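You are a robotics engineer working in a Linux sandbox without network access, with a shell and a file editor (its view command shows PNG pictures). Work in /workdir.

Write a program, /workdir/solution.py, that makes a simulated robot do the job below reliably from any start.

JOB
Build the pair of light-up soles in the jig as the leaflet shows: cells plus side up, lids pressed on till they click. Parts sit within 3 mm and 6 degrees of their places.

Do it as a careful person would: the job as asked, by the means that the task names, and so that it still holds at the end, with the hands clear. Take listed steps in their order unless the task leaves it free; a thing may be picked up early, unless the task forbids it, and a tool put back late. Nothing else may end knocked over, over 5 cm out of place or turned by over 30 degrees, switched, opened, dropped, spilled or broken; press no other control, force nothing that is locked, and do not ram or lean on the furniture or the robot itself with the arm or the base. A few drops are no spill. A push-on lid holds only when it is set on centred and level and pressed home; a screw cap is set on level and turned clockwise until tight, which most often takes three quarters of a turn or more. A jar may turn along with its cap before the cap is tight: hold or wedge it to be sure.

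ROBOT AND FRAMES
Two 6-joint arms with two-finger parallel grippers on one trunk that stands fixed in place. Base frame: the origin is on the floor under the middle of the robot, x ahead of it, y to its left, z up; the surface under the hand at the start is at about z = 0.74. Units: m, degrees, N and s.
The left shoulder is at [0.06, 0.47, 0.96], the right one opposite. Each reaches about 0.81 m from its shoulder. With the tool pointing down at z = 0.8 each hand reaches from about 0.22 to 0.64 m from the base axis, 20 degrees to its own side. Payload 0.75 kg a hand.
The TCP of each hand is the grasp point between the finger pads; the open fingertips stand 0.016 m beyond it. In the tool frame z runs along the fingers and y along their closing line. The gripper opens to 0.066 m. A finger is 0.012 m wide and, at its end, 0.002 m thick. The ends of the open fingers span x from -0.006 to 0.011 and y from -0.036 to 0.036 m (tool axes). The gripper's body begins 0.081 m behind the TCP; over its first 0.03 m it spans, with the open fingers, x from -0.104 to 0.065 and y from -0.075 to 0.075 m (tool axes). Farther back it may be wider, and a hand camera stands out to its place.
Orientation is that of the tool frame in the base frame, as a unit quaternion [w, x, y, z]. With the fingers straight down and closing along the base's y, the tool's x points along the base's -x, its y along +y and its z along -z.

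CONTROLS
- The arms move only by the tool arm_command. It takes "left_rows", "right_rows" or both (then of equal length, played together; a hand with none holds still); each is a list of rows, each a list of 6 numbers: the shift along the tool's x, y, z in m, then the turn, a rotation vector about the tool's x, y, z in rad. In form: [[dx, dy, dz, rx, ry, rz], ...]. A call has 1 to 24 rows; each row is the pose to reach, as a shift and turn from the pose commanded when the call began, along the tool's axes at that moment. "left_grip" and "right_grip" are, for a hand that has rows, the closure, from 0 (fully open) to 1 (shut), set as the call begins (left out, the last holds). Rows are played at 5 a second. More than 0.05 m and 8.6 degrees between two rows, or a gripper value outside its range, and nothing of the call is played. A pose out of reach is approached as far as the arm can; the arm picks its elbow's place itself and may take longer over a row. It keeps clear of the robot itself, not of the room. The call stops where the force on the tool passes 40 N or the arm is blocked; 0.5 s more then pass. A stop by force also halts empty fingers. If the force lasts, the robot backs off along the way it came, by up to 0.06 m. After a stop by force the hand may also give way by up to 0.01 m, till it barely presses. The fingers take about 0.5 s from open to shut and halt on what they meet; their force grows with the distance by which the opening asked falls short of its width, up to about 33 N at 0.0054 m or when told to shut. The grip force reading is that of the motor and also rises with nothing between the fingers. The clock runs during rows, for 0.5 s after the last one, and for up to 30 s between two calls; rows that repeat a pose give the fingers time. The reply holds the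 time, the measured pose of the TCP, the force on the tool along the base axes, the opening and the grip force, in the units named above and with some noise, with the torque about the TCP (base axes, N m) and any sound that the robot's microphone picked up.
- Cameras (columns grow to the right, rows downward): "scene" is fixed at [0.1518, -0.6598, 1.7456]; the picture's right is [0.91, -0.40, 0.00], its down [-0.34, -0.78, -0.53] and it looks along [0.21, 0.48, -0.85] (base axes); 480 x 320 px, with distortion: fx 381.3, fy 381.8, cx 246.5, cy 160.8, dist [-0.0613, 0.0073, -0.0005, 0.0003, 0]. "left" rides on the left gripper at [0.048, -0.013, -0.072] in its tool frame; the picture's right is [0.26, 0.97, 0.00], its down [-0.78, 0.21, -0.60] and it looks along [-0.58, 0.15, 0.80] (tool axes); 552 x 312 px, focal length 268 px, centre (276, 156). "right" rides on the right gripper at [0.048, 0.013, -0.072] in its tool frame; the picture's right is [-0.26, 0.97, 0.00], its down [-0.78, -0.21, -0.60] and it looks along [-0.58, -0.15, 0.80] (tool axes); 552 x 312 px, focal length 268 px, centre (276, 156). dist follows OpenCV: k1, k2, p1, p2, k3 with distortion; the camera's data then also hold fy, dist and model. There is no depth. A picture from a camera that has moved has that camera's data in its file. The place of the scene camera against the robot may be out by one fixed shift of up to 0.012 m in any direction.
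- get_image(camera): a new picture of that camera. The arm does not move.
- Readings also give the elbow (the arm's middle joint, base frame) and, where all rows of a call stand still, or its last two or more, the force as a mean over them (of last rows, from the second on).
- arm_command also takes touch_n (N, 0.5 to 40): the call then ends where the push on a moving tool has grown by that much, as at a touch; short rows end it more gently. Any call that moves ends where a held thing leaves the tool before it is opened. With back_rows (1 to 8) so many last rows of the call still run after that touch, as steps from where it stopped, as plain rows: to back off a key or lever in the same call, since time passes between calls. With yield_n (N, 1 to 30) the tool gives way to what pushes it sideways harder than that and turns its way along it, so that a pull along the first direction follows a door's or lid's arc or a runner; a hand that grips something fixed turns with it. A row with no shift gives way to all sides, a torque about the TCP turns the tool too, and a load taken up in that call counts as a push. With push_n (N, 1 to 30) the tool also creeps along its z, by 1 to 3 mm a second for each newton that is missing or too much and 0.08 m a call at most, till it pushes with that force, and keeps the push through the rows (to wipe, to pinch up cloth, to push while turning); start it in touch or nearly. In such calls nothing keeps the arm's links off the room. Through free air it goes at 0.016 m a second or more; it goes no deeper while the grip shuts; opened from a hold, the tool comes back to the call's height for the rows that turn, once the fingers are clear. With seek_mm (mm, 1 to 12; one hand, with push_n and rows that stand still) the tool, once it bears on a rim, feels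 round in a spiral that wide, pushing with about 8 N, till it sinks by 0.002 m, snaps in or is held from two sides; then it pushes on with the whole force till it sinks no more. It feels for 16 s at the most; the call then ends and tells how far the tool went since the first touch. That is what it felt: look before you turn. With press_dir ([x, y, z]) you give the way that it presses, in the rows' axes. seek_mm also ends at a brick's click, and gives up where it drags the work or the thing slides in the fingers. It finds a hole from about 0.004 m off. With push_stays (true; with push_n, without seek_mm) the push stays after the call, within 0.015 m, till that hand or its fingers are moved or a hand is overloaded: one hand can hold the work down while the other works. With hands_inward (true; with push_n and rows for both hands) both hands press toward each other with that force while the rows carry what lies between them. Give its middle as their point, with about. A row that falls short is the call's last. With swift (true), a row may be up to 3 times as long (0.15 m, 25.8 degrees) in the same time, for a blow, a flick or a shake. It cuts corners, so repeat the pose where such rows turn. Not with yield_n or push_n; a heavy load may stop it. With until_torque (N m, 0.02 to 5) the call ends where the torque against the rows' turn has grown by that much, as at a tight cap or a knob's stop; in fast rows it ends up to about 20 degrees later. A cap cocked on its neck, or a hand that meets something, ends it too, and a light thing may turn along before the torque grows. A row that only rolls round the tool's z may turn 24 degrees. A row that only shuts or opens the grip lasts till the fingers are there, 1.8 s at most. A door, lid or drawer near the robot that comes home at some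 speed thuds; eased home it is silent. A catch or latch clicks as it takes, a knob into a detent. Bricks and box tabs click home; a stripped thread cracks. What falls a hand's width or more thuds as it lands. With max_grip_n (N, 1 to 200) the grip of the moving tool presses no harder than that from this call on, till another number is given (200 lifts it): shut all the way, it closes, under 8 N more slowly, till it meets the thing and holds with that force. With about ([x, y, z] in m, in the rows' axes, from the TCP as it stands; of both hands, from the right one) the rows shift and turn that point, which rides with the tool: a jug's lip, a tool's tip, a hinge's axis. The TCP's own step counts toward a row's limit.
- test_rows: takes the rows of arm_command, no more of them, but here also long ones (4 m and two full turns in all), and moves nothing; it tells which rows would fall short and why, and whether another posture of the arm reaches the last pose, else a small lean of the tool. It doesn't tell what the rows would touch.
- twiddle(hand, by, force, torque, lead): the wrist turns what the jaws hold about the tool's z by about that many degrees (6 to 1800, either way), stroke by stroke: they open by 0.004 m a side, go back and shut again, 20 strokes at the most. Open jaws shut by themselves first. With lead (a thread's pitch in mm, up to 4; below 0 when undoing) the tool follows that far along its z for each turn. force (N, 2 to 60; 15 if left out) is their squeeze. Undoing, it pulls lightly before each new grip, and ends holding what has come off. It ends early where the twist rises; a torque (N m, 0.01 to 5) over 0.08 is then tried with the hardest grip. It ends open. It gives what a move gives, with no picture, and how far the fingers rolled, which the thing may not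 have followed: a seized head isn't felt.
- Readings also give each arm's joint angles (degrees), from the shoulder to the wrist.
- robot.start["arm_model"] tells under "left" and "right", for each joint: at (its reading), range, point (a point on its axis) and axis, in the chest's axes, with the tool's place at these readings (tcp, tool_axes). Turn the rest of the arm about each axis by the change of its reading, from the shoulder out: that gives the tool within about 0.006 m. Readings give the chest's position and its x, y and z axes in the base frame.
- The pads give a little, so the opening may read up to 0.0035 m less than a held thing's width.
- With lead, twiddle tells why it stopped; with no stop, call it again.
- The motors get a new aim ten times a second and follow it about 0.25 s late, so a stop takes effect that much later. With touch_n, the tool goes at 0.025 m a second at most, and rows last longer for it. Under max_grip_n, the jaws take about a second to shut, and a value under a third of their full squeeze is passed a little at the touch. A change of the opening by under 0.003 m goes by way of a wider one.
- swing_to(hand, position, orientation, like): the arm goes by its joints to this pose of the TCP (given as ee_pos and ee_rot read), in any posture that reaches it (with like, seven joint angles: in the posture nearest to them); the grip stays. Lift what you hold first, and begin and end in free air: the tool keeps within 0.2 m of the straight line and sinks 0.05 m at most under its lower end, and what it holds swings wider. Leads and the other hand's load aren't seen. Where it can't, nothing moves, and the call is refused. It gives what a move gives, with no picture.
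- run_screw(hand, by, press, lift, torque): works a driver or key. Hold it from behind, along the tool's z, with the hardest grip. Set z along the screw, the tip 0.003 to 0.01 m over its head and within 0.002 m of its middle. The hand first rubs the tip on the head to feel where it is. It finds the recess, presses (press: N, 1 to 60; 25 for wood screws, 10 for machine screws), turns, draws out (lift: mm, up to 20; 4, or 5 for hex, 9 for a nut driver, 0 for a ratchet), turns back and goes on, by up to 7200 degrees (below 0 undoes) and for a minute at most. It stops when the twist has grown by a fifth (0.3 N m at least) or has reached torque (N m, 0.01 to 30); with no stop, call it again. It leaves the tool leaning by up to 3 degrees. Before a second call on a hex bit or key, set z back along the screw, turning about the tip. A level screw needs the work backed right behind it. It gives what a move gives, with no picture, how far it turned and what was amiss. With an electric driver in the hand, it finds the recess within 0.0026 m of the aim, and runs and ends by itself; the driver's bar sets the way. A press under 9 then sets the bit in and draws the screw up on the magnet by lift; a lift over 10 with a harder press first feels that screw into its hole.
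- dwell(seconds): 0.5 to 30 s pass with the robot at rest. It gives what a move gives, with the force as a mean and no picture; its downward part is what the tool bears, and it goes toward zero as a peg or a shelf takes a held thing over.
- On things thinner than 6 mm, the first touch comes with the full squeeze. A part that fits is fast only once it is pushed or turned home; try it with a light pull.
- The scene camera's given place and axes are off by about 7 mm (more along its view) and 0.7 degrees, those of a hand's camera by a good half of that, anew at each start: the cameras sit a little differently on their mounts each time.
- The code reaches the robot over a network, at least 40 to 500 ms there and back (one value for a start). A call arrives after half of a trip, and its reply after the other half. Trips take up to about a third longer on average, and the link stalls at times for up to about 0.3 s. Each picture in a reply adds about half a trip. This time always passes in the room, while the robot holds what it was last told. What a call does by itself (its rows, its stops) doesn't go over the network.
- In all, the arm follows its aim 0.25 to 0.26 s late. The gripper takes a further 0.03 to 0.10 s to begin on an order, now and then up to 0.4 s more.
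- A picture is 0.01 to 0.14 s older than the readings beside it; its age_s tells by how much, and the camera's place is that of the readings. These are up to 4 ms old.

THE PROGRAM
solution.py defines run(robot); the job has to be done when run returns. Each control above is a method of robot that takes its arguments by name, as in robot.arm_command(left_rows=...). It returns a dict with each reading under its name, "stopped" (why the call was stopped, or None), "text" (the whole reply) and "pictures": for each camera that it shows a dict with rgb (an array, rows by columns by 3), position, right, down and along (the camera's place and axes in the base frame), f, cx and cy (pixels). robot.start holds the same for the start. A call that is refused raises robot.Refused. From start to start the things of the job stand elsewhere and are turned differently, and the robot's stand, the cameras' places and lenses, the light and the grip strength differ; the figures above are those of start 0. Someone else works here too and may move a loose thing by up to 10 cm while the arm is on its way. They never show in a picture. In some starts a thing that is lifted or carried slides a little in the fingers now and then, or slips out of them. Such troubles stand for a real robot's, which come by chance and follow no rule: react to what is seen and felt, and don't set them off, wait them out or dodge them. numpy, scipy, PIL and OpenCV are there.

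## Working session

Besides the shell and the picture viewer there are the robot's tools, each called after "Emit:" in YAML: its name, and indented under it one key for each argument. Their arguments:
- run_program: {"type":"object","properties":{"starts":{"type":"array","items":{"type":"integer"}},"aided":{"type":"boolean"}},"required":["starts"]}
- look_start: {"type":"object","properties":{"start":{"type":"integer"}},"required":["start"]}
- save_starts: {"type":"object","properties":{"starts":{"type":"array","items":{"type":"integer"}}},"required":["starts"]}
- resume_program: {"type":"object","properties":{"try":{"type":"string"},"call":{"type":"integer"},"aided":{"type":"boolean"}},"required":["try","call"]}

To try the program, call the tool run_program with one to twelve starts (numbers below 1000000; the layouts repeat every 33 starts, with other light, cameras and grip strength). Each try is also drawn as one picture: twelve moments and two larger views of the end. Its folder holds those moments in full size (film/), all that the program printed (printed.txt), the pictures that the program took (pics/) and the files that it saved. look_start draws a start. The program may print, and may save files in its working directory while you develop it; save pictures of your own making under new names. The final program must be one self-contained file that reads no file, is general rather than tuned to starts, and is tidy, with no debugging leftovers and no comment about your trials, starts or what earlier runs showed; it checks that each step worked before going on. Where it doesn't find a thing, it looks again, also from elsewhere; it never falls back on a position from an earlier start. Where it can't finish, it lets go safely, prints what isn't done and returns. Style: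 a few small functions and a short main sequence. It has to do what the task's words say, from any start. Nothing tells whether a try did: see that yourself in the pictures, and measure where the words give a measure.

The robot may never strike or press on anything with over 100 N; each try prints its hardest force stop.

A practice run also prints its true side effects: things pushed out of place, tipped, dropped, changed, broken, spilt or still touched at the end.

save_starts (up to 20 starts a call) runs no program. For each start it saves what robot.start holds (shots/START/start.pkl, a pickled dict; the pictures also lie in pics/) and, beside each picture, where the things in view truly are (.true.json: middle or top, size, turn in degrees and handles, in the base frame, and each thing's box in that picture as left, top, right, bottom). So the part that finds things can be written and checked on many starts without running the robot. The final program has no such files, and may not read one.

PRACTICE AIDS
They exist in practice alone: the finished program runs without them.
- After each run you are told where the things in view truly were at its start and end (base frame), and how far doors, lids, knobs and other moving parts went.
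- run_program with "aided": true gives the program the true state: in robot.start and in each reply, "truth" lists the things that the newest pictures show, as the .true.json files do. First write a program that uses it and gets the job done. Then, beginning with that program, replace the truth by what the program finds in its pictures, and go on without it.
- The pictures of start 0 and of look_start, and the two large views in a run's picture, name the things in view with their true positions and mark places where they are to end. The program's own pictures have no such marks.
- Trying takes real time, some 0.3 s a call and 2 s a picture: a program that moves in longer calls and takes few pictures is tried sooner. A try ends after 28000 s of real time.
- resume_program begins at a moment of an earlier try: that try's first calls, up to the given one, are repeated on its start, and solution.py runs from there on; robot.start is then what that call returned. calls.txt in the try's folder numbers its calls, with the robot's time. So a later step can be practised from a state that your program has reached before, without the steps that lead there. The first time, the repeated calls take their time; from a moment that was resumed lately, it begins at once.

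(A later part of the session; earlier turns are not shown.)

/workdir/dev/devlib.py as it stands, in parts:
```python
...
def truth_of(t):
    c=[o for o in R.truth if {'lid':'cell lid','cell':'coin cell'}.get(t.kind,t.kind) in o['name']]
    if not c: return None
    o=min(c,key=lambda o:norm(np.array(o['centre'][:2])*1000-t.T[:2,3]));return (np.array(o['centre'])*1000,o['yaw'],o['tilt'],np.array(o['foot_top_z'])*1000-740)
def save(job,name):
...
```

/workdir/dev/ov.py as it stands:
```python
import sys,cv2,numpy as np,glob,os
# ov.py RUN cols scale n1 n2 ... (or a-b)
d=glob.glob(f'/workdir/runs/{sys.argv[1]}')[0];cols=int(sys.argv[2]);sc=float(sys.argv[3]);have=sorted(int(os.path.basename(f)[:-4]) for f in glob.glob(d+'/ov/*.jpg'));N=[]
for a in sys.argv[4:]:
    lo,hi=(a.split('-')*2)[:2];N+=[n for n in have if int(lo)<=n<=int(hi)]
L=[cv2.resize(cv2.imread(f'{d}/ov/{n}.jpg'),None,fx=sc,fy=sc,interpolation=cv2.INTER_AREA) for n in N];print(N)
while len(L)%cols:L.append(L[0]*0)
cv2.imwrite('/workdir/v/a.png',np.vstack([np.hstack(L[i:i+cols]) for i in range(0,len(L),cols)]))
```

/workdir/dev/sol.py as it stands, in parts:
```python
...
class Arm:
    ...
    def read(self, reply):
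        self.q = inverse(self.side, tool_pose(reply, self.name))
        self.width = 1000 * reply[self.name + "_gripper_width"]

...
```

View /workdir/v/b.png

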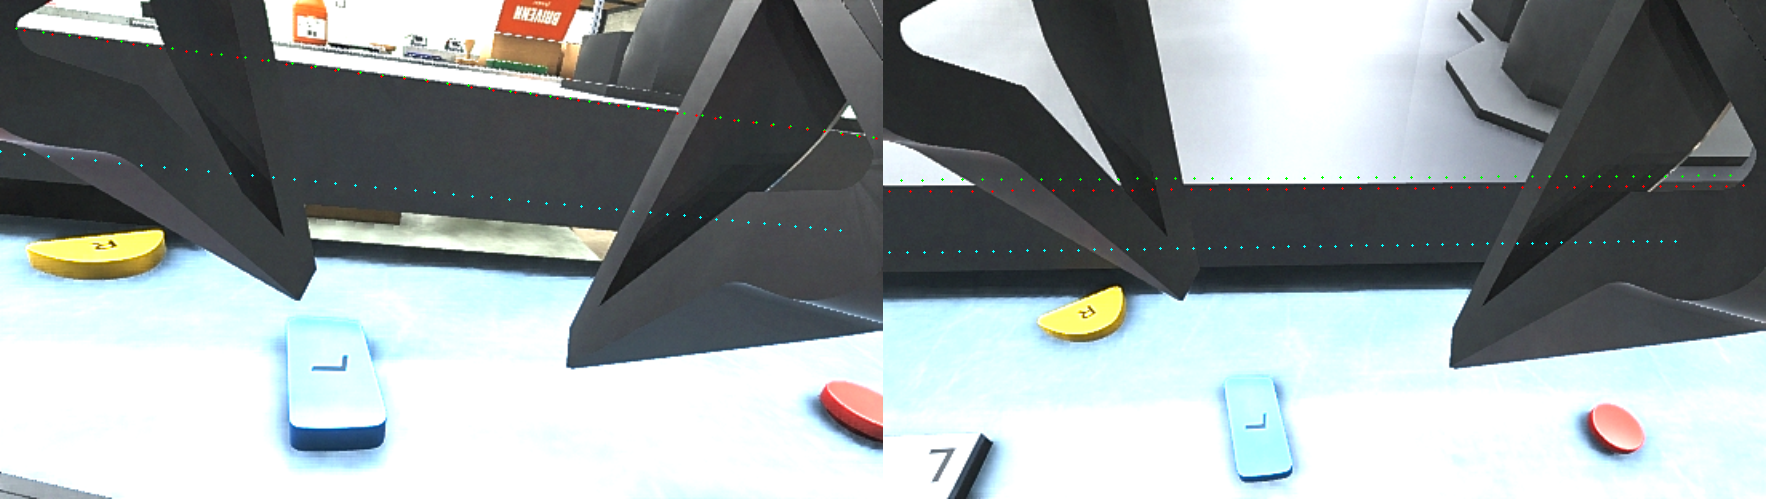

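```bash
cd /workdir && python3 - <<'EOF'
p='dev/devlib.py';s=open(p).read()
s=s.replace("return (np.array(o['centre'])*1000,o['yaw'],o['tilt'],np.array(o['foot_top_z'])*1000-740)","return '<%d %d z%d-%d yaw%d tilt%d>'%(round(o['centre'][0]*1000),round(o['centre'][1]*1000),*np.round(np.array(o['foot_top_z'])*1000-740),o['yaw'],o['tilt'])")
open(p,'w').write(s)
EOF
sed 's/array//g; s/  */ /g' runs/014_start0/log.txt | sed -n 10,125p | cut -c1-210
```

```text
[54 103] width 61.70 62.26 obs True (([465., 181., 747.]), -90.0, 0, ([ 0., 14.]))
[54 103] hold [ 1.4 -0.2 -0.3 0.1 0.4 0.4]
[56 106] follow 1 0.97 128 [-0. -0.1 -0. -0.1 0.5 -0.1]
[56 106] lifted (([461., 182., 798.]), -90.0, 1, ([50., 66.]))
[58 111] travel left [345.4 28.4 832.4] err [-0.7 1. -0.6 1. 0.1 -0.2]
[59 111] follow 1 0.96 129 [-0. -0. 0. -0.1 0.4 -0. ]
[59 111] seat True
[60 115] glide [345.4 28.4 802.4] err [-0.6 0.9 -0.8 0.6 0.2 0.2]
[61 115] follow 1 0.97 129 [-0. -0. 0. 0. 0.4 -0. ]
[61 115] seat True
[62 119] glide [345.4 28.4 783.4] err [-0.4 1.5 -1. 0.3 0.1 0. ]
[63 119] follow 1 0.96 129 [ 0. -0. 0. 0. 0.4 -0. ]
[63 119] seat False
[63 119] lift 0 depth 3.00
[64 122] glide [345.3 28.5 776.9] err [ 0.5 -1.1 1. -0.4 -0.1 0. ]
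[65 124] glide [345.3 28.5 770.4] err [ 0.7 -0.3 0.4 -0. -0. -0.1]
[66 124] follow 1 0.97 129 [ 0. -0. 0. 0. 0.4 -0.1]
[66 124] PECK outsole [ 1.2 0.5 5.6 0.1 -0.4 0. ] [ 0.3 0.7 -1.6 0. -0. -0.1] [-0.6 0.7 -1.8 0. 0. -0.1] (([386., 28., 755.]), -90.0, 0, ([ 8., 22.]))
[68 126] follow 1 0.97 129 [-0. -0. 0. 0. 0.4 -0. ]
[69 130] glide [345.4 28.4 776.9] err [ 0.2 0.3 -0.9 0.2 0.1 0.3]
[70 132] glide [345.4 28.4 770.4] err [ 0.9 -1.2 2.6 -0.4 -0.3 0.1]
[71 132] follow 1 0.97 129 [ 0. -0. 0.1 0.1 0.6 -0.1]
[71 132] PECK outsole [-0.5 0.2 3.6 -0.1 0.2 0.3] [ 1.2 1. 0.7 0.3 -0.4 0.1] [ 0.4 1. 0.7 0.5 -0.3 0.1] (([386., 27., 758.]), -90.0, 1, ([10., 26.]))
[73 135] follow 1 0.96 129 [ 0. -0. 0.1 0.1 0.6 -0.1]
[74 138] glide [345.4 28.5 777. ] err [ 0.2 -1.9 1.9 -0.4 -0.4 -0.1]
[75 140] glide [345.4 28.5 770.5] err [ 0.1 -0.1 0.6 -0.2 0.2 -0.1]
[76 140] follow 1 0.98 129 [ 0. -0. 0.1 0.1 0.7 -0.1]
[76 140] PECK outsole [ 2.1 0.3 6.7 0.4 -0.4 -0.1] [ 0.2 0. -1.5 -0.2 -0.2 -0.1] [-0.5 0.1 -1.6 -0.2 -0.1 -0.2] (([385., 28., 755.]), -90.0, 0, ([ 8., 23.]))
[77 142] released (([385., 28., 755.]), -90.0, 0, ([ 8., 22.]))
[79 144] after True True [-1. 0.8 -0.9 0.2 0.1 -0.2] (([385., 28., 755.]), -90.0, 0, ([ 8., 22.])) [384.5 27.5 749.8]
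[79 144] SAVED outsole1
[79 144] outsole -1 -1 True 62.26 6.00
[81 153] travel left [320. 470. 930.] err [-2.4 -3.7 1.4 -1.5 -0.7 0.1]
[82 155] travel right [ 441.7 -221.3 822.3] err [-1.6 3. -1. -0. 0.5 -0.3]
[83 155] obs False
[84 159] glide [ 441.7 -221.3 794.3] err [ 0.5 0.7 -0.5 -0. 0.4 0.2]
[85 159] obs False
[86 163] glide [ 441.7 -221.3 775.8] err [-0.4 -0. 0.7 0.2 -0.1 -0.3]
[87 163] obs False
[88 166] glide [ 441.7 -221.3 762.3] err [ 2.3 1.6 1.4 0.2 -0.6 -0.1]
[90 168] width 2.70 62.26 obs False (([ 478., -253., 747.]), 95.0, 0, ([ 0., 14.]))
[90 168] hold [-2.1 2.5 -1.4 -0.2 -0.8 -0.5]
[92 171] follow 1 0.02 63 [-0. 0. 0. -0.1 -0.1 0. ]
[92 171] follow 6 0.04 64 [-0.1 0.3 0.3 -1. -0.7 -0.2]
[92 171] lifted (([ 476., -255., 797.]), 95.0, 0, ([50., 65.]))
[95 180] travel right [341. -79.6 833.2] err [ 0.4 -2.6 -1.9 -0.8 -0.3 0.2]
[96 180] follow 1 0.01 63 [-0. 0. -0. -0. 0.1 0. ]
[96 180] follow 6 0.05 62 [-0.1 0.4 0. -1.6 3.8 1.6]
[96 180] seat False
[97 184] glide [341. -79.6 803.2] err [-0.8 -2.7 -3.4 -0.6 -0.2 -0.2]
[98 184] follow 1 0.01 63 [-0. -0. 0. 0. 0. 0.]
[98 184] follow 6 0.03 63 [-0.1 0.1 0.6 -1.7 1.4 0.4]
[98 184] seat False
[99 187] glide [341. -79.6 784.2] err [-0.2 -0.3 0.4 -0.2 -0.1 0.4]
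[100 187] follow 1 0.20 64 [ 0. -0.1 0. 0.1 -0.5 -0.3]
[100 187] follow 6 0.23 63 [-0. 0.1 0.7 -1.6 -1.3 -0.4]
[100 187] seat False
[100 187] lift 0 depth 3.00
[101 190] glide [341. -79.6 777.7] err [ 0.7 0.5 -0.2 -0. -0.2 0.2]
[102 193] glide [341. -79.6 771.2] err [ 1.6 1.1 3.7 0.6 -0.3 0.1]
[103 193] follow 1 0.22 64 [ 0. -0.1 0.2 0. -0.8 -0.3]
[103 193] follow 6 0.21 66 [ 0.1 0.8 -0.8 0.1 0.6 -0.7]
[103 193] PECK outsole [-0.6 0.8 4.5 0.2 -0. 0.2] [-1.4 1.7 2. 0.3 0.6 0.1] [-1.3 1.7 2.2 0.3 0.6 0.1] (([316., -38., 761.]), -96.0, 2, ([12., 30.]))
[105 195] follow 1 0.19 64 [ 0. -0.4 0.2 0.4 -1.2 -0.6]
[105 195] follow 6 0.22 63 [ 0.1 -0.4 0.8 -1.2 -2.4 -0.4]
[106 199] glide [341. -79.6 777.7] err [ 1.4 -2.6 -0.9 -0.2 -0.3 -0.2]
[107 201] glide [341. -79.6 771.2] err [ 2.7 1.2 3.5 0.4 0.1 -0.5]
[108 201] follow 1 0.21 64 [ 0. -0. 0.1 0. -0.8 -0.3]
[108 201] follow 6 0.25 62 [-0. 0.8 -1.3 0.4 -2.2 -0. ]
[108 201] PECK outsole [ 2.9 1.6 3.8 0.3 -0.2 -0.2] [-1. 2.7 1.4 -0.1 0.4 -0.5] [-1.2 2.7 1.8 -0.1 0.5 -0.4] (([318., -37., 761.]), -97.0, 2, ([11., 30.]))
[110 204] follow 1 0.16 65 [ 0. -0. 0. 0.2 -1.1 -0.6]
[110 204] follow 6 0.24 65 [ 0.1 0.2 0.4 -0.7 -2.2 -1. ]
[111 207] glide [341. -79.6 777.7] err [ 0.8 0.5 -0.2 0.1 0.3 -0.2]
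[112 210] glide [341. -79.6 771.2] err [0.8 0.4 4.3 0. 0.1 0.2]
[113 210] follow 1 0.22 63 [ 0. 0.1 0.1 -0.2 -0.7 -0.2]
[113 210] follow 6 0.22 64 [-0. 0.2 0.1 -0.4 -0.9 -0.3]
[113 210] PECK outsole [-0.4 0.7 4.1 -0.3 0.1 -0.2] [-0.5 0.8 2.2 -0.1 0. 0.2] [-0.4 1. 2.5 -0.1 0.1 0.2] (([316., -38., 760.]), -96.0, 1, ([12., 28.]))
[115 212] follow 1 0.06 64 [-0. -0.1 0. 0.1 -0.4 -0.1]
[115 212] follow 6 0.21 65 [ 0.1 -1.3 0.9 -0.2 -1.5 -1.1]
[116 216] glide [341. -79.6 777.7] err [ 0.3 -0.3 -0.6 -0.1 0.1 0. ]
[117 218] glide [341. -79.6 771.2] err [ 1.2 0.7 4.1 0.1 -0.3 -0.2]
[118 218] follow 1 0.17 63 [ 0. 0.2 0. -0.3 -0.3 -0. ]
[118 218] follow 6 0.23 63 [ 0.1 0.4 -0.2 -0.1 -1.5 -0.4]
[118 218] PECK outsole [ 0.3 0.3 3.8 -0.1 -0.1 0. ] [-0.6 1.4 2.4 0.3 0.1 -0.2] [-0.8 1.4 2.8 0.3 0.2 -0. ] (([316., -38., 760.]), -96.0, 1, ([12., 29.]))
[120 221] follow 1 0.06 63 [-0. -0. 0. -0. -0.1 0. ]
[120 221] follow 6 0.21 65 [ 0.1 -0.3 1. -1.6 -2.6 -1. ]
[121 224] glide [341. -79.6 777.7] err [ 1.7 1.9 3.4 0.4 -0.4 0.3]
[122 227] glide [341. -79.6 771.2] err [ 0.4 0.5 3. 0.5 0. -0.6]
[123 227] follow 1 0.07 63 [-0. 0.1 -0.1 -0. 0.3 0.1]
[123 227] follow 6 0.24 66 [ 0.3 0.5 -1.1 1. -0.6 -0.7]
[123 227] PECK outsole [-2.3 1.9 8.3 0.4 0.4 0.3] [-0.2 0.4 1. -0. 0.5 -0.6] [-0.3 0.8 1.3 -0. 0.6 -0.6] (([316., -37., 761.]), -97.0, 4, ([10., 33.]))
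[125 229] follow 1 0.06 63 [ 0. -0. 0. 0. -0.2 -0.1]
[125 229] follow 6 0.22 64 [ 0.1 -0.3 0.9 -1.2 -3.7 -1.2]
[126 232] glide [341. -79.6 777.7] err [ 0.2 -0.2 -0.7 -0.1 0.1 -0.3]
[127 235] glide [341. -79.6 771.2] err [ 0.4 1.1 3.5 0.4 -0.2 0.2]
[128 235] follow 1 0.20 64 [ 0. -0.1 0.1 0.1 -0.7 -0.3]
[128 235] follow 6 0.21 66 [ 0.2 0.7 -0.8 0.2 1. -0.6]
[128 235] PECK outsole [ 0.5 0.2 3.7 -0.1 -0.1 -0.3] [-1.4 0.4 1.7 0.2 0.4 0.2] [-1.6 0.7 2. 0.1 0.6 0.3] (([315., -37., 761.]), -96.0, 2, ([11., 30.]))
[130 237] follow 1 0.07 63 [-0. 0. 0. -0.1 -0. 0. ]
[130 237] follow 6 0.21 64 [ 0.1 -0.6 0.9 -1.1 -4. -0.5]
[131 240] released (([313., -38., 760.]), -97.0, 0, ([13., 27.]))
[133 242] after True False [ 0. -0. -0. -0. 0. -0.] (([313., -38., 760.]), -97.0, 0, ([13., 27.])) [384.3 -76.9 749.8]
[133 242] SAVED outsole-1
[133 242] midsole 1 -1 True 55.58 6.00
[137 255] travel right [ 473.3 -505.5 827.4] err [-0.9 7. 0.2 1.4 -0.3 -0.4]
[138 255] obs True
[139 259] glide [ 473.4 -505.5 799.4] err [-2.3 5.5 -2. 1.1 0.2 0. ]
[140 259] obs True
[141 263] glide [ 473.5 -505.5 779.9] err [-0.4 2.9 -0.3 0.4 0. -0.2]
[142 263] obs True
[143 266] glide [ 473.5 -505.5 767.4] err [ 1.1 1.6 0.4 -0.1 -0.5 0.4]
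[145 268] width 55.40 55.58 obs True (([ 501., -494., 749.]), -66.0, 0, ([ 0., 18.]))
[145 268] hold [ 1.3 0.1 0. -0.2 0.2 -0.9]
[147 270] follow 1 0.92 248 [-0. 0. 0. 0.2 0. 0. ]
[147 270] lifted (([ 499., -493., 801.]), -65.0, 1, ([51., 71.]))
[152 286] travel right [357.7 29.6 840.4] err [ 6.4 -4.4 1.3 -1.4 -0.9 -0.3]
```

```bash
cd /workdir && sed 's/array//g; s/  */ /g' runs/014_start0/log.txt | sed -n 126,175p | grep -v follow | cut -c1-210; python3 dev/ov.py 014_start0 3 0.55 47 51 54 63 66 79 145 157 160
```

```text
[153 286] seat False
[154 289] glide [357.7 29.7 810.4] err [ 5.6 -3.5 -0.8 -1.1 -0.5 -0.7]
[155 289] seat False
[156 293] glide [357.7 29.6 798.3] err [ 2.6 -2. -0.9 -0.2 -0.2 -0.2]
[157 293] seat False
[157 293] lift 0 depth 9.80
[158 296] glide [357.7 29.6 791.8] err [ 2.6 0.4 2.2 0.3 -0.5 -0.3]
[159 298] glide [357.7 29.6 778.5] err [ 1.7 -0.1 4.3 0.2 -0.1 -0.5]
[160 298] PECK midsole [-0.4 2.9 13.8 0.5 0.3 -0.3] [ 0.3 1.8 2.3 0.1 0.2 -0.5] [ 0.3 2.7 3.3 3. 0.3 -0.3] (([388., 28., 766.]), -90.0, 3, ([12., 41.]))
[163 304] glide [358.4 29.6 792.2] err [-2.9 0.7 0.5 -0.4 0.3 0.4]
[164 307] glide [358.4 29.6 778.9] err [-0.5 0.8 8.5 -0.2 -0.2 0.1]
[165 307] PECK midsole [-0.6 -3. 11.7 -0.3 -0.4 0.4] [-0.7 -0.4 6.6 0.2 -0.2 0.1] [-0.6 -0.2 6.8 0.1 -0.1 0.2] (([385., 29., 770.]), -90.0, 0, ([20., 39.]))
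[168 314] glide [359. 29.7 792.7] err [-0.4 -1.1 0.7 -0. 0.2 0.4]
[169 316] glide [359. 29.7 779.4] err [ 0.4 0.3 3.8 -0. -0.2 -0.6]
[170 316] PECK midsole [ 1. -0.4 11.9 -0.2 -0. 0.4] [ 0. 0.5 1.8 0.2 -0. -0.6] [-0.1 1.5 2.8 2.7 0.1 -0.5] (([387., 28., 766.]), -91.0, 3, ([12., 39.]))
[173 322] glide [359.5 29.7 793. ] err [-0.2 1.1 -0. -0. 0.2 -0.2]
[174 325] glide [359.5 29.7 779.7] err [ 2.5 -0.1 4.4 -0. -0.5 -0.4]
[175 325] PECK midsole [-1. -0.3 11.2 -0.2 -0. -0.2] [ 0.3 2.8 2.7 0.5 -0. -0.4] [ 0.6 3.1 2.8 0.3 0. -0.4] (([389., 28., 767.]), -90.0, 4, ([12., 41.]))
[178 331] glide [359.5 29.7 793. ] err [ 1.5 -0.9 -4.2 -0. -0.2 -0.1]
[179 333] glide [359.5 29.7 779.7] err [ 2.7 0.5 5.4 0.3 -0.4 -0.6]
[180 333] PECK midsole [ 1. 1.7 7.2 0.2 -0. -0.1] [-0.4 2.9 3.5 0.4 0.3 -0.6] [-0.6 2.8 3.4 0.2 0.3 -0.6] (([389., 29., 767.]), -90.0, 4, ([12., 42.]))
[183 340] glide [359.5 29.7 793. ] err [ 1.5 0.1 -0.1 -0. -0.2 -0.1]
[184 342] glide [359.5 29.7 779.7] err [ 2.5 -0. 5.6 0.2 -0.1 -0.2]
[185 342] PECK midsole [-0. 1.7 11.3 0.2 -0. -0.1] [-0. 2.6 3.6 0.1 0.2 -0.2] [ 0. 2.7 4. 0.1 0.4 -0.2] (([389., 29., 768.]), -90.0, 4, ([12., 44.]))
[188 347] released (([389., 27., 766.]), -90.0, 3, ([12., 41.]))
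[190 349] after False True [0.4 0.5 0.1 0.1 0. 0.4] (([389., 27., 766.]), -90.0, 3, ([12., 41.])) [385.3 28.6 753.1]
[47, 51, 54, 63, 66, 79, 145, 157, 160]
```

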